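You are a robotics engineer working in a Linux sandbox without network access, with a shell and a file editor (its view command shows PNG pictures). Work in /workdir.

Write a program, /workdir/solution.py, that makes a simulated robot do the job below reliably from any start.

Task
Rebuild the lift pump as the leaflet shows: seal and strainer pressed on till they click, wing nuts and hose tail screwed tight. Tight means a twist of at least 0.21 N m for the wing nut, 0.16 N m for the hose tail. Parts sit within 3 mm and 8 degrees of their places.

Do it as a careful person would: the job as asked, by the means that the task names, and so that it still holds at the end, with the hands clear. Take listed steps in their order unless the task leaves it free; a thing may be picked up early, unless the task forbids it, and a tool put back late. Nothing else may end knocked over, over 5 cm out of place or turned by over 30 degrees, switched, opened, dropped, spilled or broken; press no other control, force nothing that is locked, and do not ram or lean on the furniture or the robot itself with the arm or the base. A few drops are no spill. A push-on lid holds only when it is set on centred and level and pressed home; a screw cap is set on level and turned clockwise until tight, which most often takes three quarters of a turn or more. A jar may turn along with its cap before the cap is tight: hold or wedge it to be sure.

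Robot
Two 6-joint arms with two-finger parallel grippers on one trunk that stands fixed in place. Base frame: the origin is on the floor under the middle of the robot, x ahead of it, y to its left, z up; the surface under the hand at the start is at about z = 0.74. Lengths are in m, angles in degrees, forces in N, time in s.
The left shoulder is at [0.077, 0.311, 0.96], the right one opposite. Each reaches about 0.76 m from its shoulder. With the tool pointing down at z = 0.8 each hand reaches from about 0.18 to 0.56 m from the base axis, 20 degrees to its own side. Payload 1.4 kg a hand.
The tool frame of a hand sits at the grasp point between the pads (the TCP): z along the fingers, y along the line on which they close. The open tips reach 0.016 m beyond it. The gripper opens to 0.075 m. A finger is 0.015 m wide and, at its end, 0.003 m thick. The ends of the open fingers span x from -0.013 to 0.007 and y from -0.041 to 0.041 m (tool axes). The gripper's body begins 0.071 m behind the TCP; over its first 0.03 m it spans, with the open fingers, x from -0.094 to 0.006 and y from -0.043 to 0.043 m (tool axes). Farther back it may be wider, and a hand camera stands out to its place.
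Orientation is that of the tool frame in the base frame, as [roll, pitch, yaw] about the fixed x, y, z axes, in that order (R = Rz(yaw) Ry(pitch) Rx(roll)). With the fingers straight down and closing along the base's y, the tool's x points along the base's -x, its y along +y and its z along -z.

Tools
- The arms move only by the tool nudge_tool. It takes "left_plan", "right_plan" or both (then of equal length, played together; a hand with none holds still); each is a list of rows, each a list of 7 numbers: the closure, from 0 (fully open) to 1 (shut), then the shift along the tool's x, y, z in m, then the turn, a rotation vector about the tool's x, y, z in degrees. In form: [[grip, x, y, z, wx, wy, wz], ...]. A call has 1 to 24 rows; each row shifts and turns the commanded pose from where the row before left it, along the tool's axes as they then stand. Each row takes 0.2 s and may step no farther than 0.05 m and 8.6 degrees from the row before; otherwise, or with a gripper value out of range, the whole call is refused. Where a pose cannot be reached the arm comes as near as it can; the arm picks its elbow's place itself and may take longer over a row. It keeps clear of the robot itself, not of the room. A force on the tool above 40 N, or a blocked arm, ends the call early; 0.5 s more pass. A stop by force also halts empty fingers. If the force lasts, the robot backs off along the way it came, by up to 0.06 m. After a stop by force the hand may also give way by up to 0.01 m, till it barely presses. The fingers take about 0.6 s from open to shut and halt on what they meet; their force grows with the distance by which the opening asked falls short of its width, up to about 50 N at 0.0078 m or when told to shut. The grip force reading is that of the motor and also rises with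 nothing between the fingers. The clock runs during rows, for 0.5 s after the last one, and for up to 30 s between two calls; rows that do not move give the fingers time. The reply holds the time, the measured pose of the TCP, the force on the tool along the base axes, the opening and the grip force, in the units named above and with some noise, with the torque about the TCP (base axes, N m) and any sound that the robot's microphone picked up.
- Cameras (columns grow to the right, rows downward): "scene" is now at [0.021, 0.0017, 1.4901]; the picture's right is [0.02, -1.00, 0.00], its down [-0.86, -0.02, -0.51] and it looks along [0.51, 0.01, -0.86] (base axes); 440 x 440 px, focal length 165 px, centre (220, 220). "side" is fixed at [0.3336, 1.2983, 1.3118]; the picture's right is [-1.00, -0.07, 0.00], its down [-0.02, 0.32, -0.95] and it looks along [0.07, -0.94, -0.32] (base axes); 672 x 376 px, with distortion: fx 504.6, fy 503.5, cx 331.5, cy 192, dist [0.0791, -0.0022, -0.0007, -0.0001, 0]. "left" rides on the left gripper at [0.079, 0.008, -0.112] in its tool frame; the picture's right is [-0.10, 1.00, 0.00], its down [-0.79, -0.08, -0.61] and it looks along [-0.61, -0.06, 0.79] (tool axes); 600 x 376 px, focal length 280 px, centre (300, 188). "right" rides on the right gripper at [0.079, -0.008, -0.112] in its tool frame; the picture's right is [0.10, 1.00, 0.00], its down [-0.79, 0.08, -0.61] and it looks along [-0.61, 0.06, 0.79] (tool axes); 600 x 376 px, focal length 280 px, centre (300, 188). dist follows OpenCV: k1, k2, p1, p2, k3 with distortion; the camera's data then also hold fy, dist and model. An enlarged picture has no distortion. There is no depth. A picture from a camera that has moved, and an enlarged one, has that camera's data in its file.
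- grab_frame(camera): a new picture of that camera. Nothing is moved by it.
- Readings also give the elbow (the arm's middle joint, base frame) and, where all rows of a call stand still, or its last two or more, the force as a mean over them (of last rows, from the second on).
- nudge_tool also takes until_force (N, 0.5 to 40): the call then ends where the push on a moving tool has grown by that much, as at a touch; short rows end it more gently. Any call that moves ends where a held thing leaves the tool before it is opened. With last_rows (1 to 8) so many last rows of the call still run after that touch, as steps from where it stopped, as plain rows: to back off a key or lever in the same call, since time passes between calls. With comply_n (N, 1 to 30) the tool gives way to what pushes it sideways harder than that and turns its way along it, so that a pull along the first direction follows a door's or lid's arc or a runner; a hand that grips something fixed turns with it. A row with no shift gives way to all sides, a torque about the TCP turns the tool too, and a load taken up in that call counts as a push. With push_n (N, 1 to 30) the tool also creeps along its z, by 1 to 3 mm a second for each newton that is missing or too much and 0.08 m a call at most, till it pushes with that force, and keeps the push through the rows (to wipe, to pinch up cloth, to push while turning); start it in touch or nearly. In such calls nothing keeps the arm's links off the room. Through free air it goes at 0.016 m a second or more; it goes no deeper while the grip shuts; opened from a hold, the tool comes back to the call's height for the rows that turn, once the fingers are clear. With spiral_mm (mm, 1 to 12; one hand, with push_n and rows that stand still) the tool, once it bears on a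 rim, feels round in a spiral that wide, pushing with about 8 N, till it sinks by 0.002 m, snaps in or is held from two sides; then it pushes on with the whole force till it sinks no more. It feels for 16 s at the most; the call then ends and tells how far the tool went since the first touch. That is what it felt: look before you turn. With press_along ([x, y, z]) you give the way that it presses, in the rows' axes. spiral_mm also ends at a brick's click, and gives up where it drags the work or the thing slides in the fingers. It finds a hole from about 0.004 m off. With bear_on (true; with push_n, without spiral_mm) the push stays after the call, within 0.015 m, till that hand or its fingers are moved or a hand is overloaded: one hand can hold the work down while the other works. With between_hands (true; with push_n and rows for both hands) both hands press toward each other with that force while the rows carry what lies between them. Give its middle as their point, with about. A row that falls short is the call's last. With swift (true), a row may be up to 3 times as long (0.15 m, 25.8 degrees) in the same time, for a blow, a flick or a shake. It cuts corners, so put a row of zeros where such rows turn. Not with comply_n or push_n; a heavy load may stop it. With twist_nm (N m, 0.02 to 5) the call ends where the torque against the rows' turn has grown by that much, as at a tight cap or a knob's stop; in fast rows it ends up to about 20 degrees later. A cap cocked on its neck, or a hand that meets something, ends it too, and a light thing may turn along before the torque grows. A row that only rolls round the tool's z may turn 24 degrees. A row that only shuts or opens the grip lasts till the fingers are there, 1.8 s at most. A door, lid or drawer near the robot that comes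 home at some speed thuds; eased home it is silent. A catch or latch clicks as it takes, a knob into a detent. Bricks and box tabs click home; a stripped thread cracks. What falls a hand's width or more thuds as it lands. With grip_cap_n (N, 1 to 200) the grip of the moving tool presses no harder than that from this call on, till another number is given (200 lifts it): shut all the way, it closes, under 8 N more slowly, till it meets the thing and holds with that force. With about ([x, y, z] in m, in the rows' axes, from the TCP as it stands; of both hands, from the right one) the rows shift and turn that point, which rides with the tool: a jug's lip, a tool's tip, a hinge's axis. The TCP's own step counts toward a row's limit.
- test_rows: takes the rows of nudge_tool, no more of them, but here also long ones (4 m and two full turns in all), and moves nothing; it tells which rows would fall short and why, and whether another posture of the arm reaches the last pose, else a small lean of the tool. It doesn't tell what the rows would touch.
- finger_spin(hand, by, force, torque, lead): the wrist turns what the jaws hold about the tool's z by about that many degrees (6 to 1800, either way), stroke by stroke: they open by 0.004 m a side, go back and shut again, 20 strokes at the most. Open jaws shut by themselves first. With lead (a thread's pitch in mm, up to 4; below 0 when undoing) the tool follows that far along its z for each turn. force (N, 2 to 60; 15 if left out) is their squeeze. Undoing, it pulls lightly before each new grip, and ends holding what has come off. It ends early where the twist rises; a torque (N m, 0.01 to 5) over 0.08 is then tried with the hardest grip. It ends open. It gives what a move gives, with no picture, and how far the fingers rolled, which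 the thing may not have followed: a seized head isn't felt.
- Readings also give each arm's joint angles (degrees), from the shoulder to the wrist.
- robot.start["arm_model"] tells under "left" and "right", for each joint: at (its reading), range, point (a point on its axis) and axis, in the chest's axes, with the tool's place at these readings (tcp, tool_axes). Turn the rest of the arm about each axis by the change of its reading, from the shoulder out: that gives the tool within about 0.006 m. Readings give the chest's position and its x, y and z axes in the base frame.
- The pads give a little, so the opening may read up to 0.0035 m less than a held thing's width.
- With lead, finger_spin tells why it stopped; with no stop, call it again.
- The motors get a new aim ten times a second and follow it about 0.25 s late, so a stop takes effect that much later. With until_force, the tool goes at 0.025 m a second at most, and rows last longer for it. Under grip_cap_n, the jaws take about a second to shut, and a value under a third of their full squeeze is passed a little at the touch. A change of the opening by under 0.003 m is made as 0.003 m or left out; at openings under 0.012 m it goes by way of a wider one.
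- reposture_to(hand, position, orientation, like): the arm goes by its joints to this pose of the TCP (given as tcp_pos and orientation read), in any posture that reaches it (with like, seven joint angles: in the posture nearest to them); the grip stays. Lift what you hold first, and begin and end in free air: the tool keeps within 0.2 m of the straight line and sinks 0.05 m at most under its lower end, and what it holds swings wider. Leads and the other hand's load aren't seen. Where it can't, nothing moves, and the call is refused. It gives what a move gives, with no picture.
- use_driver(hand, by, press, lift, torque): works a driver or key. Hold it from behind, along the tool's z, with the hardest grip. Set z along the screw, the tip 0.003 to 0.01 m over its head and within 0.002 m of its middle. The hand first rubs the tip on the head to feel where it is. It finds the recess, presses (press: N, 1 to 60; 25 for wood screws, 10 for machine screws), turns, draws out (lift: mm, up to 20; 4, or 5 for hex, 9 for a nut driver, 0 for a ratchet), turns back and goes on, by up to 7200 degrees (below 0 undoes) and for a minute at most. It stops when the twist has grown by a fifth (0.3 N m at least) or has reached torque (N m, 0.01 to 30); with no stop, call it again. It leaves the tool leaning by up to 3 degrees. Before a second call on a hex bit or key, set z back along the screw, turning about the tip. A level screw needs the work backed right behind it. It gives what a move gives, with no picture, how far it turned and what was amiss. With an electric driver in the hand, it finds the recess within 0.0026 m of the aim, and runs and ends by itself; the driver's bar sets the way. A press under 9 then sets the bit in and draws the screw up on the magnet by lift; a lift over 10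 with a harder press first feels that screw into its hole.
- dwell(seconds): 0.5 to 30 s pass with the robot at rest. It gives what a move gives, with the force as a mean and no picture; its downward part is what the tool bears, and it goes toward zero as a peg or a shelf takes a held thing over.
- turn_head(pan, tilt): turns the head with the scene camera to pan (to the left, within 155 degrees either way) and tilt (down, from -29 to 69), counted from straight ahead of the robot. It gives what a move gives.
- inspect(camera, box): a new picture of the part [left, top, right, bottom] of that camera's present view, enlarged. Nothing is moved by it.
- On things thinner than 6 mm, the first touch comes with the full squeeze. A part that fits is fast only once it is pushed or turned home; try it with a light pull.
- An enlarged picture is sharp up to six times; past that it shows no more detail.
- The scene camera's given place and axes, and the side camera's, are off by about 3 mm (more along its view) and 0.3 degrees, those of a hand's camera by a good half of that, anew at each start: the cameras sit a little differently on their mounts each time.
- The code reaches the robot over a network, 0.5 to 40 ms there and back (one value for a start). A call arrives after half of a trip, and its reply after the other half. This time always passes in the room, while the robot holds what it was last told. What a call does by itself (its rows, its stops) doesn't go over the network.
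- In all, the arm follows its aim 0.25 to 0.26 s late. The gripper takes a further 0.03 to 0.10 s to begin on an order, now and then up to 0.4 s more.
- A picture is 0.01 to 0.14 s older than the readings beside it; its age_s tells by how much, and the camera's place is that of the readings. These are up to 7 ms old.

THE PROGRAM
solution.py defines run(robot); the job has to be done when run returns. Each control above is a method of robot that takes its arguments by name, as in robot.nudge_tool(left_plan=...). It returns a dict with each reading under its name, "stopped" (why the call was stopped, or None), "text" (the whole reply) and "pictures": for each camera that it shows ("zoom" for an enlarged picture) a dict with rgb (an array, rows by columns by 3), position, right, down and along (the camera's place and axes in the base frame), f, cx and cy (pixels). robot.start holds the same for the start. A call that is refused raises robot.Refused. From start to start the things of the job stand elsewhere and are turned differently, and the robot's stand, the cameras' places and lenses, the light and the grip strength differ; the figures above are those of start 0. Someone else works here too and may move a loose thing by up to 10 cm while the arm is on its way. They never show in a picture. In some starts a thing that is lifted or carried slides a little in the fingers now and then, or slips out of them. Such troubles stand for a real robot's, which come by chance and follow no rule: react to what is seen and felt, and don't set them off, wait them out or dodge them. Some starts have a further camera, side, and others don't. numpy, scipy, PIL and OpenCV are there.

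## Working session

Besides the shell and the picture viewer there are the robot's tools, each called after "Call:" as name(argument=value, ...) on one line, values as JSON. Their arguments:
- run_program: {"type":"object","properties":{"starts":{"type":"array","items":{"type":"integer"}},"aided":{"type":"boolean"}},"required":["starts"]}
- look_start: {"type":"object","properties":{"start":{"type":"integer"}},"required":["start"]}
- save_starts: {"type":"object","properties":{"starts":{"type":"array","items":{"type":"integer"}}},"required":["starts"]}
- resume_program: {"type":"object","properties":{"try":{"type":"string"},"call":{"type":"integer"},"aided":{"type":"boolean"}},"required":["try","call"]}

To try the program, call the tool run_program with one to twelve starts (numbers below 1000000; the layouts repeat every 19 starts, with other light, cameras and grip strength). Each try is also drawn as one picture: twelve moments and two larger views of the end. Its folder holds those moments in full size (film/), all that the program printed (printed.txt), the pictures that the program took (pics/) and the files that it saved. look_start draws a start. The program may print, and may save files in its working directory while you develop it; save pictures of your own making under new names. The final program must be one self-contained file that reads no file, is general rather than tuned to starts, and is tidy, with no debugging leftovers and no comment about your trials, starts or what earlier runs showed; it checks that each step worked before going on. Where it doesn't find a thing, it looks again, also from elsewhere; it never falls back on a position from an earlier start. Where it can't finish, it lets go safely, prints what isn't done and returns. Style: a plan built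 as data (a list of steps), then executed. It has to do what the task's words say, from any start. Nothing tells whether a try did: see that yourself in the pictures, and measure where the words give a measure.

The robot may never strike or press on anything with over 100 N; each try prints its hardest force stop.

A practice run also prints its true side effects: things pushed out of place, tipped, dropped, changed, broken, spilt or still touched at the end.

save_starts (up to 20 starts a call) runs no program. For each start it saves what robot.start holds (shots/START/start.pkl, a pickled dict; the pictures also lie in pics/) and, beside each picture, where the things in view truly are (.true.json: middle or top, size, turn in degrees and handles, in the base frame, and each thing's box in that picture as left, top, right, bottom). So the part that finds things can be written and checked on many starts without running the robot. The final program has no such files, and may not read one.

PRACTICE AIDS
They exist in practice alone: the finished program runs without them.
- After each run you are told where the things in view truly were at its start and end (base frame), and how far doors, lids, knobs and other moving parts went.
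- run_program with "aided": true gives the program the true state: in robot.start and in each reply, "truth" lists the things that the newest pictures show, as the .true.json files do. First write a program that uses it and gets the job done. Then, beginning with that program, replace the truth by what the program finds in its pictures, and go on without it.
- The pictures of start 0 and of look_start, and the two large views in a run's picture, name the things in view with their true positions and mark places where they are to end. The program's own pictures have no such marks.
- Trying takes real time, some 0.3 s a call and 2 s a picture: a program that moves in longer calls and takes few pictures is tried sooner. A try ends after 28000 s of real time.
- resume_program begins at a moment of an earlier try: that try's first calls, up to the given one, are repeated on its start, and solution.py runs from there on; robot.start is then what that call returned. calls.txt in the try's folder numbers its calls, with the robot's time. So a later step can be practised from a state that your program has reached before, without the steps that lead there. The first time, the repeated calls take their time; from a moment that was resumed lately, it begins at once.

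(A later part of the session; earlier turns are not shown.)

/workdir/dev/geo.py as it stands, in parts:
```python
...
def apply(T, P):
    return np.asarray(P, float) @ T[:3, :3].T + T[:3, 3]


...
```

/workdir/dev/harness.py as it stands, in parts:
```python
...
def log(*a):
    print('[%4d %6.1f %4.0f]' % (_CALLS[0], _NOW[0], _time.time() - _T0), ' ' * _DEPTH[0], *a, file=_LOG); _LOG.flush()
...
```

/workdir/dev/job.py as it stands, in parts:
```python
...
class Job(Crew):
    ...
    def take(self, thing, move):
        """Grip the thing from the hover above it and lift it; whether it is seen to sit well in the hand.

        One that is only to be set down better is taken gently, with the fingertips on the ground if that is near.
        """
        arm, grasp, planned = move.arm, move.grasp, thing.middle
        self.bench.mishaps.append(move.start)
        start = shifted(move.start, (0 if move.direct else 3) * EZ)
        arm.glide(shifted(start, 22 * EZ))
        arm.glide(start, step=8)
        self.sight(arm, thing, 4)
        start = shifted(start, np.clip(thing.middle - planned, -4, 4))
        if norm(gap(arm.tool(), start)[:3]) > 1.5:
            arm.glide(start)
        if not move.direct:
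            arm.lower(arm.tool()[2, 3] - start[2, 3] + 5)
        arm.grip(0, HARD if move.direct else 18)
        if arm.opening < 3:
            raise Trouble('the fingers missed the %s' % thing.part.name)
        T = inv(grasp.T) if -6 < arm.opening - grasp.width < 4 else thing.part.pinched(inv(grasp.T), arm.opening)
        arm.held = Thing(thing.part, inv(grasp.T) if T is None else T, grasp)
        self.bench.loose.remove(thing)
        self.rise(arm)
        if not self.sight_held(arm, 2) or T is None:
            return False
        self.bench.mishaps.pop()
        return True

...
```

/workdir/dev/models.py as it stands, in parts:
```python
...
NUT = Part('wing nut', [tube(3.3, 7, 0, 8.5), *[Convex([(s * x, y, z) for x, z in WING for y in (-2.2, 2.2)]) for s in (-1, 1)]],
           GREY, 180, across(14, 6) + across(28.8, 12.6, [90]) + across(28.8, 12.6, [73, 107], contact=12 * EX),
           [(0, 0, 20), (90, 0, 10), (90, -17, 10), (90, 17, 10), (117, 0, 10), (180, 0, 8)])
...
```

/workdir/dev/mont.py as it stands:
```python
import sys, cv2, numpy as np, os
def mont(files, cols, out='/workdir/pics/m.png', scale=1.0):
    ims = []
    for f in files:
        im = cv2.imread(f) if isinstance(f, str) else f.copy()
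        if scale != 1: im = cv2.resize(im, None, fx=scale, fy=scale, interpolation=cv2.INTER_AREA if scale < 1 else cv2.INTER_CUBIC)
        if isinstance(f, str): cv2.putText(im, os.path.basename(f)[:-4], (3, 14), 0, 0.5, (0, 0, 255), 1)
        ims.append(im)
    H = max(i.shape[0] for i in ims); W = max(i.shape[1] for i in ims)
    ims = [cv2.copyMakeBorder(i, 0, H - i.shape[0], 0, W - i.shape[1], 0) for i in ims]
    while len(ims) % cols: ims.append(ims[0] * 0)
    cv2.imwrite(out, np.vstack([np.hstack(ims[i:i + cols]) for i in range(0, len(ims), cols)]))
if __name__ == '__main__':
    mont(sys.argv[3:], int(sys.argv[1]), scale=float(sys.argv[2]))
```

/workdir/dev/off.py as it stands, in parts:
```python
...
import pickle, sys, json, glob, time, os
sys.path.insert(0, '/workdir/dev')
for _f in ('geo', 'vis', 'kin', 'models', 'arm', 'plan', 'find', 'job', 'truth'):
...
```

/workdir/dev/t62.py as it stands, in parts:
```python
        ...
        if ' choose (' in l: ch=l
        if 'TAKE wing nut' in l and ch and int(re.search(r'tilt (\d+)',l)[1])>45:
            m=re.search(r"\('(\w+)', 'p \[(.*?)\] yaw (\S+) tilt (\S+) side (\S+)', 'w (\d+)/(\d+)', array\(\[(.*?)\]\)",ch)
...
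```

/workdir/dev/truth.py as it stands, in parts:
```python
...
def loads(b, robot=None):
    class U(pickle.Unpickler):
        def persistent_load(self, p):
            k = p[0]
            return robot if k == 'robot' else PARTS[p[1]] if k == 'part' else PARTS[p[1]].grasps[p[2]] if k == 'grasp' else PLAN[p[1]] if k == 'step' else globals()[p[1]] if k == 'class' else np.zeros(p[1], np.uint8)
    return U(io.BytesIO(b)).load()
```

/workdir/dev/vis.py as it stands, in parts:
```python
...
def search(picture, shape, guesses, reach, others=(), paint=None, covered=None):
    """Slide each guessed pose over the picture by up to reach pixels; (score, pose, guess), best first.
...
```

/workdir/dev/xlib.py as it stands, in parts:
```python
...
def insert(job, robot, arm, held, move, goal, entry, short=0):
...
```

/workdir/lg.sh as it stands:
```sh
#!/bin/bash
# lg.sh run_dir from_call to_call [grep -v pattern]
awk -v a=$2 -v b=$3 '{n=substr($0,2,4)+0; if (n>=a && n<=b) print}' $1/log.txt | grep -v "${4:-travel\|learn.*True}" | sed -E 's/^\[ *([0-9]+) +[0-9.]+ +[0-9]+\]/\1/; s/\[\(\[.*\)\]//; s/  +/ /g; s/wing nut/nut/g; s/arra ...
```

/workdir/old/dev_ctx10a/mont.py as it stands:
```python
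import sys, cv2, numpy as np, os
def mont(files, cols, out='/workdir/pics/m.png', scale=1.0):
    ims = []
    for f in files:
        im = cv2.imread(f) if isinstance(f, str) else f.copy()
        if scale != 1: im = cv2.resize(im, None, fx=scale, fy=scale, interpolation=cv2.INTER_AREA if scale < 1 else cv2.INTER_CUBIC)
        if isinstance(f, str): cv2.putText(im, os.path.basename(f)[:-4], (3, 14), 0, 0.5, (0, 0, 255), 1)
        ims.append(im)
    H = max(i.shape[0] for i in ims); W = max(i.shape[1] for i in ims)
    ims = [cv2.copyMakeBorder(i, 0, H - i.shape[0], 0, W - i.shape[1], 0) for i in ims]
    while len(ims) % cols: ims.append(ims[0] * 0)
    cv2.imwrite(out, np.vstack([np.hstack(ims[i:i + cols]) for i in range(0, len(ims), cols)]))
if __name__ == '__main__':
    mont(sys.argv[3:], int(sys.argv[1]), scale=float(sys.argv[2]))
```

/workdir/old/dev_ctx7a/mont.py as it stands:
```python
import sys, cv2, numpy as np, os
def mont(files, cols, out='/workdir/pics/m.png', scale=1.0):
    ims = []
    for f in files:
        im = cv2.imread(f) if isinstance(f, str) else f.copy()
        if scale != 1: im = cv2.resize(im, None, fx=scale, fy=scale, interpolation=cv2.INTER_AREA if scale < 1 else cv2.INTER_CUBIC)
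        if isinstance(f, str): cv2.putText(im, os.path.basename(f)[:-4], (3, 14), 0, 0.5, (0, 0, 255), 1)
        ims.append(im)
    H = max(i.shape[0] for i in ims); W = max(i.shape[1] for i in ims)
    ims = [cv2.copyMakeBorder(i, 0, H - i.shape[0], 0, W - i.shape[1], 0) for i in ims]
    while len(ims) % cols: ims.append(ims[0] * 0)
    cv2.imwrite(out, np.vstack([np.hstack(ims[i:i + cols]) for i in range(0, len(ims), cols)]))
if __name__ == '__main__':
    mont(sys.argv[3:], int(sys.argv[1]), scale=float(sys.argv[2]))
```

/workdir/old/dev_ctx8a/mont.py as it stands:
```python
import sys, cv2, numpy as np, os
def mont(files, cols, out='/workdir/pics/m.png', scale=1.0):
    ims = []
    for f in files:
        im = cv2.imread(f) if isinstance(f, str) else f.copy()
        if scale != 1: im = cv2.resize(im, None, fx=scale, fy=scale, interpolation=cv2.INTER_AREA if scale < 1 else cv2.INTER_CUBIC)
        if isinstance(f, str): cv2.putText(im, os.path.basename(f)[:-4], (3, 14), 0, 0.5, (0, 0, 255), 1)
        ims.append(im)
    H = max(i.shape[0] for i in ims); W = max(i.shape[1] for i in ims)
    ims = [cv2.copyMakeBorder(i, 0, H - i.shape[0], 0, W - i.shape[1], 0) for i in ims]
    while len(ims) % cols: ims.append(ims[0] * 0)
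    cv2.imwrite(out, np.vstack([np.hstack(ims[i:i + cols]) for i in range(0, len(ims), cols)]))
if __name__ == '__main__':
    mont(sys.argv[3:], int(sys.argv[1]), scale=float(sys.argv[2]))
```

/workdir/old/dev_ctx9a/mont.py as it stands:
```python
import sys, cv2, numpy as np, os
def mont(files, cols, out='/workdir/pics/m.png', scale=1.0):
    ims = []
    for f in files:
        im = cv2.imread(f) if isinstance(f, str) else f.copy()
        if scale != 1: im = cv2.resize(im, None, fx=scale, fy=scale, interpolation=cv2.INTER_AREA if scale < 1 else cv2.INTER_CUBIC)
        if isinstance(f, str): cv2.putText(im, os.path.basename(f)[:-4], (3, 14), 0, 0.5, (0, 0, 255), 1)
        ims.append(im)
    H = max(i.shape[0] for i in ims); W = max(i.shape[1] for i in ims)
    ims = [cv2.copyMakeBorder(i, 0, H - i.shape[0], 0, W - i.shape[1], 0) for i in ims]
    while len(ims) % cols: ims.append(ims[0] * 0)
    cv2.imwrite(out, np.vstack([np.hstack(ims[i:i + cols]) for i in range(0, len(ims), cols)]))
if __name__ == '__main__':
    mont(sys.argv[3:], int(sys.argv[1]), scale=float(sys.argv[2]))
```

View /workdir/pics/m.png

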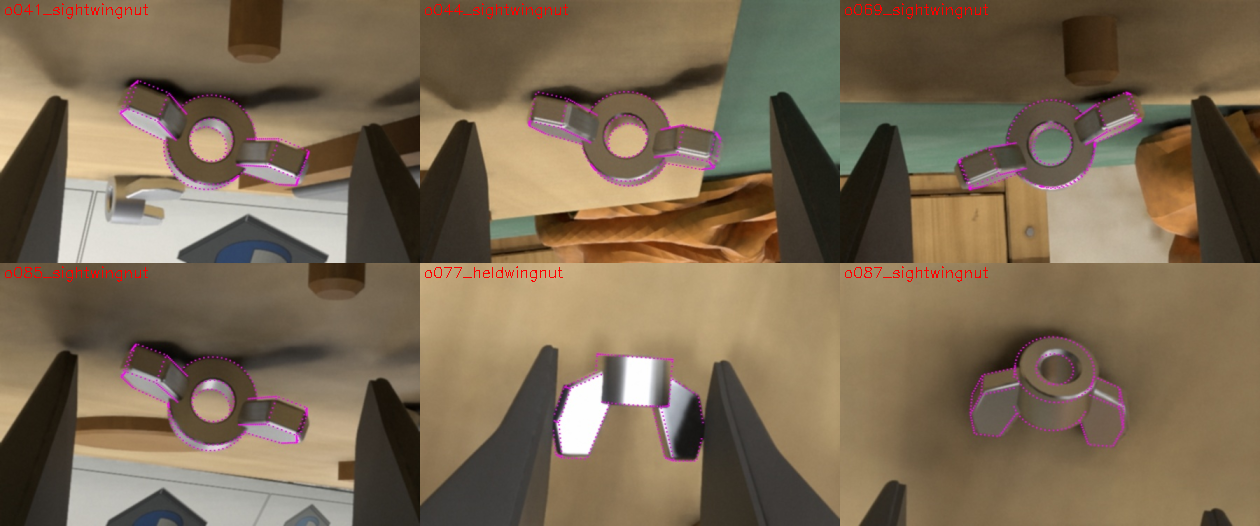

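```bash
cd /workdir; cat dev/t60.py; cat dev/find.py
```

```text
import re,glob,sys
rows=[]
for f in sorted(g for g in glob.glob('runs/0*_start*/log.txt') if int(g[5:8])>=int(sys.argv[5])):
    L=open(f).read().split('\n'); ch=None
    for i,l in enumerate(L):
        if ' choose (' in l: ch=l
        if 'TAKE '+sys.argv[1] in l and ch:
            m=re.search(r"\('(\w+)', 'p \[(.*?)\] yaw (\S+) tilt (\S+) side (\S+)', 'w (\d+)/(\d+)', array\(\[(.*?)\]\)",ch)
            if not m: continue
            spot=[float(x) for x in m[8].split(',')]
            tilt=re.search(r'tilt (\d+)',l)[1]; mid=re.search(r'mid \[(.*?)\]',l)[1].split()
            res='?';op='';held=''; last=''
            for k in L[i+1:i+14]:
                if 'sight ' in k and not op: last=' '.join(re.search(r'moved \[(.*?)\]',k)[1].split()[:3]) if 'True' in k else 'blind'
                if ' grip ' in k and not op: op=k.split('->')[1].strip()
                if '!!' in k: res='FAIL '+('left' if 'left the tool' in k else k.split('!!')[1][:30]); break
                if ' held ' in k:
                    res='ok' if 'True' in k else 'unseen'; held=' '.join('%.0f'%float(x) for x in (re.search(r'\[([^\]]*?)\] open',k) or [0,''])[1].split()); break
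            rows.append((int(m[6]),int(tilt),spot[0],16-spot[2],int(m[4]),f[5:-8].replace('_start','/'),l[1:5],m[1][0],'rough' in ch,mid[0],mid[1],op,res,held))
for r in sorted(rows):
    if int(sys.argv[2])<=r[0]<=int(sys.argv[3]) and int(sys.argv[4])<=r[1]: print('w%d nt%d x%.0f d%.1f t%d %s %s %s %s (%s %s) op %s %s | %s'%tuple(r[:8]+('R' if r[8] else '',)+r[9:]))


# ---------------------------------------------------------------- finding things

def overview(robot):
    """The scene camera's view of the table, put together from enlarged pieces."""
    wide = robot.grab_frame(camera='scene')['pictures']['scene']
    at, size, side, zoom = camera_pose(wide), np.array(wide['rgb'].shape[1::-1]), 88, 5
    corners = Picture(wide, at).project(grid((190, 800), (-480, 480), [TABLE_TOP]).reshape(-1, 3))
    low, high = np.clip([corners.min(0), corners.max(0)], 0, size).astype(int)
    count = np.minimum(np.ceil((high - low) / side).astype(int), size // side)
    left, top = np.minimum(low, size - side * count).tolist()

    def piece(u, v):
        rgb = robot.inspect(camera='scene', box=[u, v, u + side, v + side])['pictures']['zoom']['rgb']
        exposure = wide['rgb'][v:v + side, u:u + side].mean((0, 1)) / (rgb.mean((0, 1)) + 0.01)
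        return cv2.resize(rgb, (zoom * side, zoom * side)) * exposure

    rgb = np.vstack([np.hstack([piece(left + side * i, top + side * j) for i in range(count[0])]) for j in range(count[1])])
    return Picture(dict(rgb=rgb, f=zoom * wide['f'], cx=zoom * (wide['cx'] - left), cy=zoom * (wide['cy'] - top)), at)


def find_board(picture, others):
    """The kit's pose in the overview."""
    guesses = [pose((x, 0, BOARD_TOP)) @ spin(a) for x in (340, 440, 540) for a in (-12, -6, 0, 6, 12)]
    fits = []
    for _, T, guess in search(picture.shrunk(4), KIT, guesses, 36)[:3]:
        T = pose(picture.on_level(picture.project(T[:3, 3]), BOARD_TOP), guess[:3, :3])
        fits.append(fit([picture], KIT, T, T, spread((20, 20, 5), (0.5, 0.5, 5)), others, (24, 16, 10, 6, 4, 3)))
    best = max(fits, key=lambda result: result.share, default=None)
    if best is None or best.share < 0.4:
        raise Trouble('the kit is not to be seen')
    return best.T


def find_leaflet(picture, board):
    """The pose of the leaflet, which stands behind the kit; or None."""
    guesses = [pose((board[0, 3] + 175, y, TABLE_TOP)) @ spin(a) for y in (-90, 0, 90) for a in range(-15, 16, 3)]
    fits, others = [], [(KIT, board)]
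    for _, T, guess in search(picture.shrunk(4), LEAFLET, guesses, 18, others)[:8]:
        T = pose(picture.on_level(picture.project(T[:3, 3]), TABLE_TOP), guess[:3, :3])
        fits.append(fit([picture], LEAFLET, T, T, spread((20, 20, 0.5), (0.2, 0.2, 5)), others, (24, 16, 10, 6, 4)))
    fits = [result for result in fits if result.share > 0.45 and BOARD.distance((inv(board) @ result.T)[None, :3, 3]) > 18]
    return max(fits, key=lambda result: result.share).T if fits else None


def wood_colour(picture, board, others=()):
    X = apply(board, grid(range(-115, 116, 10), range(-280, 281, 10), [0]).reshape(-1, 3))
    X = X[picture.contains(X) & ~picture.hidden(X, [(PUMP, board), *others])]
    return np.median(picture.sample(picture.project(X)[None])[0], 0)


def likeness(bench, picture, part, others):
    """How much each pixel has the part's colour and not the ground's; nothing where other things are known to be."""
    tint, shade = picture.tint(picture.smooth), np.log((picture.smooth[..., 1] + 4) / (picture.wood[1] + 4))
    ground = 3.3
    for end in (np.array([0.27, -0.22]), bench.table_tint):
        along = np.clip(tint @ end / (end @ end), 0, 1.1)
        ground = np.minimum(ground, norm(tint - along[..., None] * end) / 0.045)
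    like = 0.5 + 0.5 * np.tanh((ground ** 2 - norm((tint - part.tint) / part.tint_spread) ** 2) / 4)
    like *= np.clip(0.5 + 4 * np.minimum(shade - part.shades[0], part.shades[1] - shade), 0, 1)
    v, u = np.nonzero(like > 0.05)
    X = picture.on_level(np.c_[u, v], TABLE_TOP)
    known = np.zeros(like.shape, np.uint8)
    known[v, u] = ~bench.on_table(X - 10 * EX) | picture.hidden(X, others) | (bench.from_clutter(X) < 3)
    return np.where(cv2.dilate(known, np.ones((3, 3))), 0, like).astype(np.float32)


def touch_down(bench, part, T, eye):
    """T slid along the line of sight till the part just touches what it lies on."""
    slides = np.arange(-12, 12.1, 0.75)[:, None] * unit(apply(T, part.middle) - eye)
    P = apply(T, part.points[::2]) + slides[:, None]
    gaps = bench.gaps(P.reshape(-1, 3)).reshape(len(slides), -1).min(1)
    return shifted(T, slides[(np.abs(gaps) + 0.1 * norm(slides)).argmin()])


def ways_to_lie(bench, picture, part, pixel):
    """Poses that a part may have whose middle shows at the pixel."""
    def lying(R, level):
        T = shifted(part.standing(R), level * EZ)
        middle = apply(T, part.middle)
        return shifted(T, picture.on_level(pixel, middle[2]) - middle)

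    rests = [(rot(EZ * yaw) @ rot(EX * tilt) @ rot(EZ * roll), roll)
             for tilt, roll, _ in part.rests for yaw in range(0, 360 if tilt % 180 else part.period, 15)]
    middle = picture.on_level(pixel, TABLE_TOP + 15)
    disc = np.array([polar(r, a) for r in np.arange(part.radius + 3, 0, -3) for a in range(0, 360, 10)])
    heights = bench.ground(middle + disc)
    poses = [lying(R, level) for level in np.unique(heights) for R, _ in rests]
    if np.ptp(heights) > 5:
        edge = np.cross(unit((heights > heights.min()) @ disc + 1e-6 * EX), EZ)
        poses += [lying(rot(edge * lean) @ R, heights.min())
                  for lean in range(15, int(1500 / part.radius), 15) for R, roll in rests if not roll]
    return poses


def read_marks(picture, part, T):
    """Of the poses that show the same outline as T, the one that the impeller's flat or the strainer's slots bear out."""
    def brightness(at, P):
        return np.log(picture.sample(picture.project(apply(at, P))[None])[0].sum(1) + 12)

    if part is IMPELLER:
        flat = grid((-1, 0, 1), [-3.5], [15]).reshape(-1, 3)
        return max((T @ spin(a) for a in range(0, 360, 60)), key=lambda at: brightness(at, flat).sum())
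    if part is STRAINER and abs(T[2, 2]) > 0.7:
        flip = turned(np.eye(4), part.middle, 180 * EX)
        T = T if T[2, 2] > 0 else T @ flip
        ring = np.abs(np.fft.rfft(brightness(T, [polar(10, a, 22) for a in range(0, 360, 5)])))
        return T if ring[12] > 3 * np.median(ring[8:17]) + 0.3 else T @ flip
    return T


class Sighting:
    """A pose of a part, with how well its edges (share) and its colour (overlap) bear it out."""

    def __init__(self, T, share=0.0, overlap=0.0, score=-1.0):
        self.T, self.share, self.overlap, self.score = T, share, overlap, score
        self.merit = share + overlap
        self.sure = share > 0.2 and share + self.merit > 0.87


def identify(bench, picture, part, guesses, reach, others, leaning=False):
    """The best Sighting of a part within reach (mm) of the guessed poses; leaning lets it lean on flat ground too."""
    best, middle = Sighting(guesses[0]), apply(guesses[0], part.middle)
    if not picture.contains(middle):
        return best
    picture, scale = picture.cut(middle, 1.3 * part.radius + reach), picture.scale(middle)
    small = picture.shrunk(int(np.clip(round(part.radius * scale / 16), 1, 6)))
    like = likeness(bench, small, part, others)
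    paint, others = (1.35 * like - 0.35) / 300, [*others, (BOARD, bench.board)]
    reaches = [int(np.clip(r * scale, 3, 14)) for r in (2.5, 1.8, 1.2, 0.7, 0.5)]

    def covered(T):
        uv, inside = small.silhouette(part, T)
        return uv[inside]

    def oddness(T):
        """What speaks against a pose: that the part leans, hovers or is sunk into the kit."""
        ground = bench.gaps(apply(T, part.points[::3])).min()
        return min(0.15, part.leans(T[2, :3]).min() / 120) + np.clip(0.06 * (abs(ground) - 2.5), 0, 0.2)

    found, eye = [], picture.at[:3, 3]
    for score, T, guess in search(small, part.shape, guesses, reach * small.scale(middle), others, paint, covered)[:60]:
        ray, start = apply(T, part.middle) - eye, apply(guess, part.middle) - eye
        level = ray * (1, 1, 100)
        T = shifted(guess, ray * (level @ start) / (level @ ray) - start)
        found.append((oddness(T) - score, T))
    for _, T in sorted(found, key=lambda match: match[0])[:8]:
        lean = 1 if abs(T[2, 2]) > 0.99 else 4
        if leaning or not bench.is_flat(apply(T, part.middle), part.radius + 3):
            T = fit([picture], part.shape, T, T, spread((10, 10, 4), (15, 15, 30)), others, reaches[:4]).T
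            T, lean = touch_down(bench, part, T, eye), 5
        doubt = spread((10, 10, 0.8), (lean, lean, 30)) + spread(0, (0, 0, 8), T[:3, :3])
        result = fit([picture], part.shape, T, T, doubt, others, reaches)
        uv, inside = small.silhouette(part, result.T)
        values = ndimage.map_coordinates(like, uv[:, ::-1].T, order=1)
        inside &= ~small.hidden(small.on_level(uv, apply(result.T, part.middle)[2]), others)
        inside &= bench.from_clutter(small.on_level(uv, TABLE_TOP)) > 3
        overlap = values[inside].sum() / (inside.sum() + values[~inside].sum() + 5)
        score = (1.35 * values[inside] - 0.35).sum() / 300 + result.share * result.count / (result.count + 20) - oddness(result.T)
        if score > best.score:
            best = Sighting(result.T, result.share, overlap, score)
    return best


def blobs(bench, picture, part, others):
    """Pixels at which much of a part's colour is gathered, the strongest first."""
    scale = picture.scale(picture.on_level(picture.size / 2, BOARD_TOP))
    small = picture.shrunk(max(1, int(scale * 2.5)))
    radius = part.radius * scale * small.f / picture.f
    mass = cv2.GaussianBlur(likeness(bench, small, part, others), (0, 0), 0.55 * radius, borderType=cv2.BORDER_CONSTANT)
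    v, u = np.nonzero((mass == ndimage.maximum_filter(mass, int(1.5 * radius))) & (mass > 0.06))
    return (np.c_[u, v][np.argsort(-mass[v, u])] - small.c) * picture.f / small.f + picture.c


def spot(bench, picture, part, others, pixels):
    """Sightings of a kind of part, lying in any way, at the pixels; the surest first."""
    def seen_as(kind, pixel):
        return identify(bench, picture, kind, ways_to_lie(bench, picture, kind, pixel), 0.5 * kind.radius, others)

    found = []
    for pixel in pixels:
        sighting = seen_as(part, pixel)
        if sighting.merit > 0.4 and (part not in LOOKALIKES or seen_as(LOOKALIKES[part], pixel).merit < sighting.merit + 0.05):
            found.append(sighting)
    return sorted(found, key=lambda sighting: -sighting.merit)


def trace(picture, part, guesses, reach, doubt, others):
    """The best Fit of a part's edges alone, within reach (mm) of the guessed poses."""
    middle = apply(guesses[0], part.middle)
    small = picture.shrunk(int(np.clip(picture.scale(middle) / 2.5, 1, 4)))
    found = search(small, part.shape, guesses, reach * small.scale(middle), others)[:3]
    fits = [fit([picture], part.shape, T, guess, doubt, others) for _, T, guess in found]
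    return max(fits, key=lambda result: result.share * result.count / (result.count + 20), default=Fit(guesses[0]))
```

```bash
cd /workdir; export OMP_NUM_THREADS=1; cat > t68.py <<'E'
import sys,re,glob; sys.path.insert(0,'/workdir/dev')
from off import *
rows=[]
for f in sorted(g for g in glob.glob('runs/0*_start*/log.txt') if int(g[5:8])>=int(sys.argv[1])):
    L=open(f).read().split('\n'); ch=None
    for i,l in enumerate(L):
        if ' choose (' in l: ch=l
        if 'TAKE wing nut' in l and ch:
            m=re.search(r"\('(\w+)', 'p \[(.*?)\] yaw (\S+) tilt (\S+) side (\S+)', 'w (\d+)/(\d+)', array\(\[(.*?)\]\)",ch)
            spot=[float(x) for x in m[8].split(',')]
            nt=int(re.search(r'tilt (\d+)',l)[1]); res='ok'; op=''; held=''; roll=99; stage='grip'; ops=[]
            for k in L[i+1:i+90]:
                if ' sight ' in k and not op and roll==99:
                    T=loads(open(f[:-7]+re.search(r'o\d\d\d_\w+',k)[0]+'.pkl','rb').read())['T'][0]; roll=abs(np.degrees(np.arcsin(T[2,0]))); z=apply(T,NUT.middle)[2]
                if ' grip ' in k and not op: op=k.split('->')[1].strip(); stage='lift'
                if '!!' in k: res='FAIL@%s '%stage+('left' if 'left the tool' in k else k.split('!!')[1][:30]); break
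                if ' held ' in k and not held:
                    stage='carry'; held=' '.join('%.0f'%float(x) for x in (re.search(r'\[([^\]]*?)\] open',k) or [0,''])[1].split())
                if 'set down ' in k or 'feel_in' in k: break
            rows.append((int(m[6])>20, nt>105, roll>9, int(m[4]), 'nt%d roll%.0f x%.0f d%.1f t%s s%s %s %s %s %s op %s %s | %s'%(nt,roll,spot[0],16-spot[2],m[4],m[5],f[5:-8].replace('_start','/'),l[1:5],'R' if 'rough' in ch else '', 'D' if 'direct' in ch else '', op,res,held)))
last=None
for r in sorted(rows):
    if r[0]:
        if r[:3]!=last: print('---', r[:3]); last=r[:3]
        print(r[4])
print(sum(not r[0] for r in rows), [r[4] for r in rows if not r[0] and 'FAIL' in r[4]])
E
python3 t68.py 36
```

```text
--- (True, False, np.False_)
nt90 roll2 x-4 d5.5 t-20 s2 036/92  596   op 28.4 ok | 2 1 3 -14 -0 -0
nt89 roll4 x1 d5.0 t-19 s0 036/40  690   op 0.0 FAIL@lift  take Trouble the fingers miss | 
nt92 roll0 x-1 d5.0 t-12 s-4 036/40  190   op 29.0 ok | 1 0 0 -9 -0 -1
nt92 roll2 x-3 d3.5 t-8 s0 036/51  179   op 29.0 ok | -1 0 -2 -1 2 -1
nt87 roll3 x-3 d3.5 t-3 s0 036/43  455   op 28.9 ok | -0 0 -1 -0 -1 1
nt93 roll3 x-3 d3.5 t-0 s0 036/46  188 R  op 28.1 ok | -1 -0 -1 3 -1 0
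nt1 roll0 x-4 d10.0 t9 s-0 036/92  618  D op 28.4 ok | -1 -0 -1 1 -1 2
nt0 roll0 x-4 d10.0 t10 s0 036/92  394  D op 28.8 ok | -1 -0 0 -0 -0 -2
nt1 roll0 x-4 d10.0 t10 s-0 036/51  353  D op 28.1 ok | -1 -0 -1 -0 -0 -1
nt1 roll0 x-4 d10.0 t10 s-0 036/92  204  D op 28.8 ok | -1 -0 0 -1 0 -2
nt93 roll0 x0 d3.5 t10 s0 036/47  561 R  op 25.7 ok | -1 0 -1 1 -1 0
nt1 roll0 x-4 d10.0 t11 s-0 036/51  227  D op 28.7 ok | 0 0 0 0 0 2
nt1 roll0 x-4 d10.0 t19 s0 036/43  354  D op 28.6 ok | 0 -0 1 -1 -1 -3
nt0 roll0 x-2 d7.0 t20 s-0 036/43  200  D op 28.5 ok | 0 -0 -1 -1 -1 -2
nt0 roll0 x-2 d7.0 t20 s-0 036/51  491  D op 28.7 ok | -2 0 -1 1 -0 3
nt0 roll0 x-4 d10.0 t20 s-0 036/43  522  D op 28.5 ok | 1 -0 0 -2 0 -4
nt0 roll0 x-4 d10.0 t20 s-0 036/46  256  D op 28.5 ok | -0 -0 0 2 -1 4
nt0 roll0 x-4 d5.5 t20 s0 036/41  212  D op 28.6 ok | -2 0 0 1 -1 3
nt91 roll0 x-1 d5.0 t20 s0 036/91  188 R  op 18.2 ok | -2 -0 2 -2 1 4
nt1 roll0 x-4 d10.0 t21 s-1 036/40  214  D op 28.4 ok | 1 0 -0 1 1 2
nt89 roll0 x1 d5.0 t29 s-0 036/51  329   op 29.0 ok | -0 0 -1 0 -2 0
nt0 roll0 x-2 d7.0 t30 s-0 036/47  212  D op 28.5 ok | -1 0 -2 0 -0 1
nt0 roll0 x-4 d10.0 t30 s-0 036/40  344  D op 28.4 ok | 1 0 1 -0 -1 -0
nt0 roll0 x-4 d10.0 t30 s-0 036/41  634  D op 28.6 ok | -1 0 1 -2 -1 -4
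nt0 roll0 x-4 d10.0 t30 s0 036/40  732  D op 28.4 ok | 3 -0 -1 0 -1 0
nt0 roll0 x-4 d10.0 t30 s0 036/47  396  D op 28.5 ok | -2 -0 1 -1 1 -2
nt90 roll0 x1 d5.0 t40 s0 036/41  412   op 29.0 ok | -1 0 1 -0 1 0
nt90 roll0 x3 d3.0 t40 s0 036/40  319   op 28.4 ok | -0 -0 -0 -13 -1 11
nt1 roll0 x-2 d7.0 t41 s-0 036/41  437  D op 28.6 ok | -2 -0 -1 3 -1 4
nt89 roll0 x1 d7.0 t49 s-0 036/51  466   op 29.0 ok | 3 0 -1 2 -1 -4
nt1 roll0 x-2 d7.0 t51 s-0 036/91  553  D op 28.6 ok | -0 -0 0 -1 4 -1
--- (True, False, np.True_)
nt92 roll20 x-4 d5.5 t-42 s-4 036/91  212  D op 28.3 FAIL@carry left | -0 -0 0 -12 5 -12
nt91 roll20 x-4 d5.5 t-31 s-3 036/46  427   op 28.9 FAIL@carry left | -2 -0 -1 1 0 -0
nt91 roll22 x-4 d5.5 t-31 s2 036/47  584   op 28.9 ok | -1 0 2 5 1 5
nt93 roll17 x-4 d5.5 t-23 s-1 036/41  188   op 28.5 ok | 1 0 1 -4 -6 -4
nt88 roll14 x0 d2.5 t-8 s12 036/47  188   op 28.9 ok | -0 1 1 2 0 1
nt90 roll19 x-4 d5.5 t-0 s-3 036/92  329   op 28.8 ok | 1 -0 1 -3 0 1
nt89 roll20 x1 d7.0 t19 s3 036/43  331   op 28.7 ok | -1 -2 1 3 -2 6
nt90 roll18 x1 d5.0 t35 s-0 036/41  609 R  op 27.8 ok | 2 0 1 1 0 -0
nt92 roll19 x1 d5.0 t35 s-0 036/40  707 R  op 27.8 ok | -0 1 1 -5 1 0
nt89 roll18 x1 d5.0 t49 s2 036/46  487   op  FAIL@carry left | 
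nt89 roll19 x1 d5.0 t49 s1 036/46  232   op 28.5 ok | 2 -1 0 3 -0 2
nt90 roll19 x1 d5.0 t50 s-2 036/51  203   op 28.4 ok | 2 -1 -0 2 1 4
nt90 roll19 x1 d5.0 t50 s-2 036/92  353   op  FAIL@carry left | 
nt90 roll19 x1 d5.0 t50 s2 036/43  478   op  FAIL@carry left | 
nt90 roll20 x1 d5.0 t50 s-2 036/47  372   op 28.5 ok | 2 -0 1 0 6 -0
nt90 roll20 x1 d5.0 t50 s2 036/43  176   op 28.2 ok | 1 -1 1 3 -2 1
nt90 roll22 x-1 d5.0 t50 s6 036/92  180   op 28.8 ok | 1 0 2 0 3 -0
nt91 roll18 x1 d5.0 t51 s1 036/46  213   op 27.7 FAIL@carry left | 
nt91 roll19 x1 d5.0 t51 s-1 036/91  245   op 28.4 ok | 1 0 3 1 7 1
nt91 roll19 x1 d5.0 t51 s-2 036/91  527   op 28.6 ok | 2 0 -0 -3 2 4
nt91 roll19 x1 d5.0 t51 s2 036/43  498   op 28.5 ok | 2 1 -1 -2 1 -1
nt93 roll19 x1 d5.0 t53 s-1 036/46  387   op  FAIL@carry left | 
--- (True, True, np.False_)
nt120 roll0 x3 d3.0 t-0 s1 036/46  404   op 28.9 ok | -0 1 0 1 -1 1
nt116 roll3 x3 d3.0 t26 s8 036/92  371   op 13.7 ok | 0 0 0 0 0 0
nt116 roll5 x3 d3.0 t26 s-4 036/46  464   op 28.9 ok | 2 -0 1 -1 1 2
2 []
```

```bash
cd /workdir; W=200 ./lg.sh runs/036_start40 150 235 "try \|learn"; d=runs/036_start40; ls $d/o0[2-5]*seat*.jpg
```

```text
150 on seat gasket True 0.74 [-0.13 -0.34 0.18 0.16 0.06 -0.22] 2] yaw -29 tilt 19 side -1 [] o028
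150 STEP 3 cover again 0
150 LOCATE cover
151 travel right p [ 380.2 -232.7 856. ] yaw 12 tilt -0 side 0
156 sight True cover mid [ 372.7 -237.5 766. ] tilt 0 yaw 90 moved [ 0.86 0.25 0.19 -0.16 0.22 0.33] ['0.37/0.73/0.70', '0.37/0.73/0.70'] [] o030
156 choose ('right', 'p [ 367.8 -237.5 782.2] yaw -0 tilt 20 side -0', 'w 28/44', ([-1, 0, 11]), 'direct', '', 'c1 0.8s')
157 travel right p [ 367.8 -237.5 827.2] yaw -0 tilt 20 side -0
159 sight True cover mid [ 371.2 -237.8 766. ] tilt 0 yaw 90 moved [-1.56 -0.3 0.02 -0.12 0.39 0.07] ['0.39/0.68/0.65'] o031
159 choose ('right', 'p [ 366.5 -237.7 782.2] yaw 0 tilt 20 side -0', 'w 28/44', ([-1, 0, 11]), 'direct', '', 'c1 0.0s')
159 TAKE cover mid [ 371.2 -237.8 766. ] tilt 0 yaw 90
162 sight True cover mid [ 371.4 -238.5 765.2] tilt 1 yaw 91 moved [ 0.3 -0.77 -0.75 -0.42 -0.25 1.29] ['0.36/0.53/0.51'] o032
163 grip right 0.0 -> 26.7
165 held True cover 0.52 [-1.26 0.1 -0.57 1.94 -2.28 5.78] open 26.7 world cover mid [ 370.4 -237.4 802.7] tilt 2 yaw -36 [] o033
165 PUT ON
165 travel right p [491.6 -32.9 888.9] yaw 36 tilt 18 side -0
168 held True cover 0.53 [-0.05 -0.03 -0.01 -0.01 -0.5 -0.14] open 26.7 world cover mid [492.5 -31.2 870.1] tilt 0 yaw 0 o034
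171 held True cover 0.54 [-0.04 0.02 0.01 -0.07 -0.06 0.01] open 26.7 world cover mid [494.4 -30.1 858.8] tilt 0 yaw 0 o035
176 settle [ 0.85 -0.73 1.58 0.37 0.05 0.02] tries 5
177 feel_in True [ 0.17 -0.31 -5. ] calls 1 F [0.2, 0.3, 0.4]
182 on seat cover True 0.61 [-0.35 0.11 0.29 0.21 -0.23 -0.24] 6.1] yaw 36 tilt 17 side 0 [] o036
182 STEP 4 nut again 0
182 LOCATE nut
183 travel right p [323.4 -49.9 840.5] yaw 44 tilt -0 side 0
187 sight True nut mid [319.4 -53.1 746.5] tilt 93 yaw 83 moved [-0.14 1.05 -0.06 0.06 2.49 -0.09] ['0.28/0.81/0.65', '0.33/0.76/0.66'] [] o037
187 choose ('right', 'p [320.4 -53.1 757.6] yaw -7 tilt -13 side -1', 'w 29/45', ([-4.5, 0. , 10.5]), 'detour', '', 'c25 0.6s')
188 travel right p [320.4 -53.1 802.6] yaw -7 tilt -13 side -1
190 sight True nut mid [318.7 -53.9 746.9] tilt 92 yaw 84 moved [-0.75 -1.04 0.26 -3.23 -0.73 1.37] ['0.26/0.65/0.50'] o038
190 choose ('right', 'p [323.1 -53.7 757.8] yaw -6 tilt -12 side -4', 'w 29/45', ([-1, 0, 11]), 'detour', '', 'c25 0.7s')
190 TAKE nut mid [318.7 -53.9 746.9] tilt 92 yaw 84
193 sight True nut mid [319. -53.5 746.4] tilt 92 yaw 82 moved [ 0.39 0.77 -0.5 3.26 -0.17 -1.99] ['0.36/0.62/0.59'] o039
196 grip right 0.0 -> 29.0
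198 held True nut 0.34 [ 1.2 0.3 0.47 -8.79 -0.44 -1.3 ] open 29.0 world nut mid [317.5 -53.2 784.9] tilt 91 yaw -96 [] o040
198 SET DOWN
198 travel right p [392.4 -52. 800.1] yaw 13 tilt 55 side 0
206 set down nut mid [400. -50. 763.5] tilt 0 yaw -68
206 LOCATE nut
207 travel right p [393.1 -55.1 856.8] yaw 36 tilt 10 side 0
211 sight True nut mid [390.7 -51.6 763.4] tilt 0 yaw -76 moved [-9.31 -1.67 -0.09 -0.23 0.09 -8.19] ['0.27/0.42/0.34', '0.27/0.41/0.33'] [] o041
211 choose ('right', 'p [385.5 -52.9 771. ] yaw 14 tilt 20 side -0', 'w 29/45', ([-3.5, 0. , 6. ]), 'direct', '', 'c1 0.2s')
212 travel right p [385.5 -52.9 816. ] yaw 14 tilt 20 side -0
214 sight True nut mid [390.4 -52. 763. ] tilt 1 yaw -78 moved [-0.12 -0.34 -0.38 -0.1 -1.37 -1.73] ['0.32/0.31/0.32'] o042
214 choose ('right', 'p [385. -53. 770.5] yaw 12 tilt 21 side -1', 'w 29/45', ([-3.5, 0. , 6. ]), 'direct', '', 'c1 0.2s')
214 TAKE nut mid [390.4 -52. 763. ] tilt 1 yaw -78
217 sight True nut mid [390.8 -51.3 762.6] tilt 1 yaw -75 moved [ 0.44 0.76 -0.39 0.42 0.24 3.02] ['0.34/0.24/0.29'] o043
219 grip right 0.0 -> 28.4
221 held True nut 0.39 [ 1.32 0.14 -0.18 0.86 0.64 2.33] open 28.4 world nut mid [387.4 -51.3 799.8] tilt 1 yaw -80 [] o044
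221 PUT ON
221 travel right p [497.8 -77.6 879. ] yaw 122 tilt 21 side -0
224 held True nut 0.44 [ 0.15 -0.03 -0.01 0.07 0.74 -0.48] open 28.4 world nut mid [492.4 -71.2 870.9] tilt 1 yaw 31 o046
227 held True nut 0.42 [ 0.1 -0.02 -0.19 0.05 -0.09 -0.03] open 28.4 world nut mid [493.1 -75.9 854.3] tilt 1 yaw 30 o047
229 settle [-0.27 0.18 -0.5 -0.26 -0.01 0.42] tries 2
230 feel_in True [ 0.58 -1.04 -0.71] calls 1 F [3.2, 0.9, 2.4]
231 started p [497.7 -77.5 854.6] yaw 122 tilt 21 side 0 -> p [493. -71. 853.6] yaw -72 tilt 22 side 0 z 82.5
235 on seat nut True 0.38 [-0.03 -0.13 6.32 -0.47 -0.12 20.35] . ] yaw -72 tilt 22 side 2 [] o048
235 SCREW
runs/036_start40/o021_seat.jpg
runs/036_start40/o028_seat.jpg
runs/036_start40/o036_seat.jpg
runs/036_start40/o048_seat.jpg
runs/036_start40/o050_seat.jpg
runs/036_start40/o051_seat.jpg
runs/036_start40/o052_seat.jpg
runs/036_start40/o053_seat.jpg
runs/036_start40/o054_seat.jpg
runs/036_start40/o055_seat.jpg
runs/036_start40/o056_seat.jpg
runs/036_start40/o057_seat.jpg
runs/036_start40/o058_seat.jpg
runs/036_start40/o059_seat.jpg
```

```bash
cd /workdir; d=runs/036_start40; W=200 ./lg.sh $d 344 460 "try \|learn\|choose"; python3 dev/mont.py 3 0.7 $d/o033*.jpg $d/o035*.jpg $d/o036*.jpg $d/o048*.jpg $d/o059*.jpg $d/o028*.jpg
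```

```text
344 sight True nut mid [393.7 -5.8 764. ] tilt 0 yaw 117 moved [-0.2 -0.19 0.56 -0.56 -0.21 -1.54] ['0.36/0.26/0.33'] o069
344 TAKE nut mid [393.7 -5.8 764. ] tilt 0 yaw 117
347 sight True nut mid [392.8 -6.3 764.2] tilt 0 yaw 116 moved [-0.79 -0.38 0.2 0.5 -0.46 -0.94] ['0.37/0.19/0.30'] o070
349 grip right 0.0 -> 28.4
351 held True nut 0.39 [ 0.85 0.13 0.59 -0.02 -1.13 -0.13] open 28.4 world nut mid [392.6 -5. 802.8] tilt 1 yaw -63 [] o071
351 PUT ON
351 travel right p [532.3 -13.2 878.8] yaw 77 tilt 29 side 0
354 held True nut 0.43 [-0.14 0.05 0.32 0.79 0.11 1.42] open 28.4 world nut mid [529.1 -2.8 870.3] tilt 1 yaw -14 o073
357 held True nut 0.42 [-0.08 -0.02 0.15 0.2 -0.4 0. ] open 28.4 world nut mid [533.7 -8. 855.6] tilt 1 yaw -14 o074
360 settle [-0.39 0.21 1.31 -0.15 0.16 -0.17] tries 3
361 feel_in True [ 0.51 0.41 -0.4 ] calls 1 F [5.0, 1.5, 0.9]
362 started p [532.4 -13.5 854.9] yaw 78 tilt 29 side 0 -> p [529.3 -9.3 853.7] yaw -19 tilt 29 side -0 z 82.4
366 on seat nut True 0.35 [-0.05 0.07 6.58 -0.18 -0.28 71.83] 3] yaw -18 tilt 28 side -1 [] o075
366 SCREW
367 travel right p [533.5 -13.1 886.9] yaw 92 tilt 35 side 0
371 on seat nut True 0.30 [-0.06 0.07 5.87 -0.05 -0.49 72.07] 7.5] yaw 92 tilt 35 side 1 [] o077
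375 on seat nut True 0.28 [ -0.46 -0.01 7.56 -0.83 -0.43 138.21] 9.6] yaw 92 tilt 35 side 1 [] o079
377 <nudge_tool {'swift': True}> right hand out of reach, approached as far as the arm can: row 1 (row 1: the arm can't take that pose from this posture; short by 0.0 m and 3.0 degrees)
377 !! run Stopped the arm fell short 
377 RECOVER
382 STEP 5 nut again 1
383 travel right p [500.3 -28.3 933.2] yaw 32 tilt 30 side 0
386 on seat nut True 0.38 [ 0.45 -0.61 6.1 1.65 -0.96 50.45] 2.8] yaw 31 tilt 31 side 0 [] o080
386 SCREW
387 travel right p [533.5 -13.1 886.4] yaw 92 tilt 35 side 0
391 on seat nut False 0.12 [-1.52 -0.19 -1.28 -6.02 -6.95 78.02] 8.5] yaw 91 tilt 35 side 1 [] o082
391 !! screw Trouble the nut is not on its thread 
391 RECOVER
395 STEP 5 nut again 2
396 travel right p [500.3 -28.3 933.2] yaw 32 tilt 30 side 0
399 on seat nut True 0.39 [ 0.33 -0.45 6.07 1.52 -1. 50.08] 5.2] yaw 31 tilt 31 side 0 [] o083
399 SCREW
400 travel right p [533.5 -13.1 886.4] yaw 92 tilt 35 side 0
404 on seat nut True 0.37 [-0.02 -0.06 6.12 0.99 -0.84 51.15] 5.8] yaw 92 tilt 35 side 1 [] o085
408 on seat nut True 0.34 [ 0.08 0.02 5.91 0.23 1.02 132.78] 0.1] yaw 92 tilt 35 side 0 [] o087
412 on seat nut True 0.32 [-0.07 0.12 5.23 -0.1 0.26 50.26] 0.1] yaw 92 tilt 35 side 1 [] o089
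416 on seat nut True 0.30 [ 0.06 -0.01 4.66 0.06 0.8 138.44] 9. ] yaw 92 tilt 35 side 1 [] o091
420 on seat nut True 0.31 [-0.08 0.05 4.79 -0.46 0.14 50.48] 8.5] yaw 92 tilt 35 side 1 [] o093
424 on seat nut True 0.34 [ 0.05 -0.01 4.79 -0.13 1.01 137.28] 8.9] yaw 92 tilt 35 side 0 [] o095
428 on seat nut True 0.32 [ 0.42 0.05 4.11 0.16 0.29 49.65] 0.1] yaw 92 tilt 35 side 0 [] o097
432 on seat nut True 0.30 [ -0.43 -0. 5.94 -1.09 -1.34 138.43] 8.3] yaw 92 tilt 35 side 1 [] o099
434 <nudge_tool {'swift': True}> right hand out of reach, approached as far as the arm can: row 1 (row 1: the arm can't take that pose from this posture; short by 0.0 m and 4.0 degrees)
434 !! run Stopped the arm fell short 
434 RECOVER
439 STEP 5 nut again 3
440 travel right p [500.3 -28.3 933.2] yaw 32 tilt 30 side 0
443 on seat nut True 0.38 [ 0.52 -0.58 4.69 1.53 -0.96 50.28] 5.5] yaw 31 tilt 30 side 0 [] o100
443 SCREW
444 travel right p [533.5 -13.1 885. ] yaw 92 tilt 35 side 0
448 on seat nut False 0.15 [ 1.78 0.09 2.25 7.16 6.2 69.11] 4.6] yaw 92 tilt 35 side 1 [] o102
448 !! screw Trouble the nut is not on its thread 
448 RECOVER
452 STEP 5 nut again 4
453 travel right p [500.3 -28.3 933.2] yaw 32 tilt 30 side 0
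456 on seat nut True 0.37 [ 0.42 -0.49 3.98 1.54 -0.86 50.38] 5. ] yaw 31 tilt 31 side 0 [] o103
456 SCREW
457 travel right p [533.5 -13.1 884.3] yaw 92 tilt 35 side 0
```

View /workdir/pics/m.png

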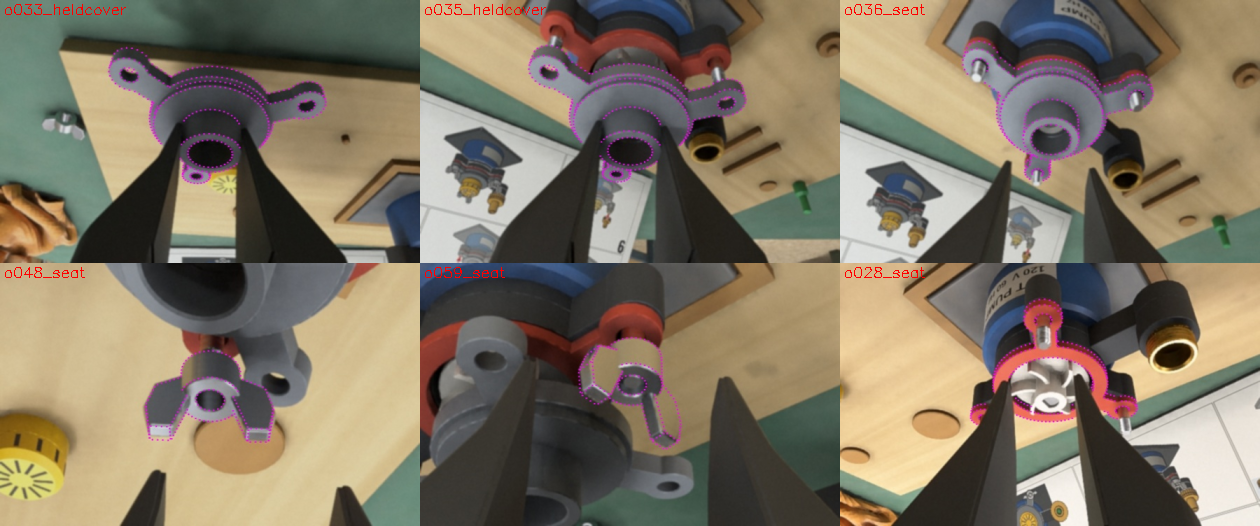

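```bash
cd /workdir; d=runs/036_start40; sed -n '182,232p' $d/calls.txt | grep -n "grab\|inspect" | awk '{print $1,$2,$4}' | tr '\n' ';'; echo; ls $d/pics | awk -F_ '$1>=80 && $1<=125' | grep -v json | tr '\n' ' '; W=200 ./lg.sh $d 182 232 "try \|sight\|choose\|held"
```

```text
1:182 230.9 inspect;4:185 235.0 grab_frame;5:186 235.0 inspect;6:187 235.2 inspect;9:190 240.6 inspect;12:193 243.6 inspect;17:198 248.7 inspect;19:200 254.5 grab_frame;20:201 254.5 inspect;28:209 264.4 grab_frame;29:210 264.4 inspect;30:211 264.6 inspect;33:214 269.2 inspect;36:217 272.0 inspect;40:221 275.1 inspect;42:223 280.1 inspect;43:224 280.5 inspect;45:226 281.7 inspect;46:227 281.9 inspect;
080_zoom.png 095_zoom.png 096_zoom.png 100_left.png 101_zoom.png 102_zoom.png 108_zoom.png 111_zoom.png 115_zoom.png 118_zoom.png 119_zoom.png 121_zoom.png 122_zoom.png 182 on seat cover True 0.61 [-0.35 0.11 0.29 0.21 -0.23 -0.24] 6.1] yaw 36 tilt 17 side 0 [] o036
182 STEP 4 nut again 0
182 LOCATE nut
183 travel right p [323.4 -49.9 840.5] yaw 44 tilt -0 side 0
186 learn right True 0.40 n338 [ 0.79 -0.1 0.21 0.08 0.02 -0.12] q3 96 
188 travel right p [320.4 -53.1 802.6] yaw -7 tilt -13 side -1
190 TAKE nut mid [318.7 -53.9 746.9] tilt 92 yaw 84
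196 grip right 0.0 -> 29.0
198 SET DOWN
198 travel right p [392.4 -52. 800.1] yaw 13 tilt 55 side 0
201 learn right True 0.40 n952 [-1.27 -1.66 0.5 -0.17 0.11 -0.04] q3 143 
206 set down nut mid [400. -50. 763.5] tilt 0 yaw -68
206 LOCATE nut
207 travel right p [393.1 -55.1 856.8] yaw 36 tilt 10 side 0
210 learn right True 0.59 n730 [ 0.12 -0.2 -0.04 -0.01 0.02 -0.04] q3 91 
212 travel right p [385.5 -52.9 816. ] yaw 14 tilt 20 side -0
214 TAKE nut mid [390.4 -52. 763. ] tilt 1 yaw -78
219 grip right 0.0 -> 28.4
221 PUT ON
221 travel right p [497.8 -77.6 879. ] yaw 122 tilt 21 side -0
223 learn right True 0.59 n541 [-2.6 1. -0.34 -0.14 0.27 0.53] q3 46 o045
226 learn right True 0.54 n511 [-1.44 0.13 -0.16 -0.09 0.08 0.01] q3 50 
229 settle [-0.27 0.18 -0.5 -0.26 -0.01 0.42] tries 2
230 feel_in True [ 0.58 -1.04 -0.71] calls 1 F [3.2, 0.9, 2.4]
231 started p [497.7 -77.5 854.6] yaw 122 tilt 21 side 0 -> p [493. -71. 853.6] yaw -72 tilt 22 side 0 z 82.5
```

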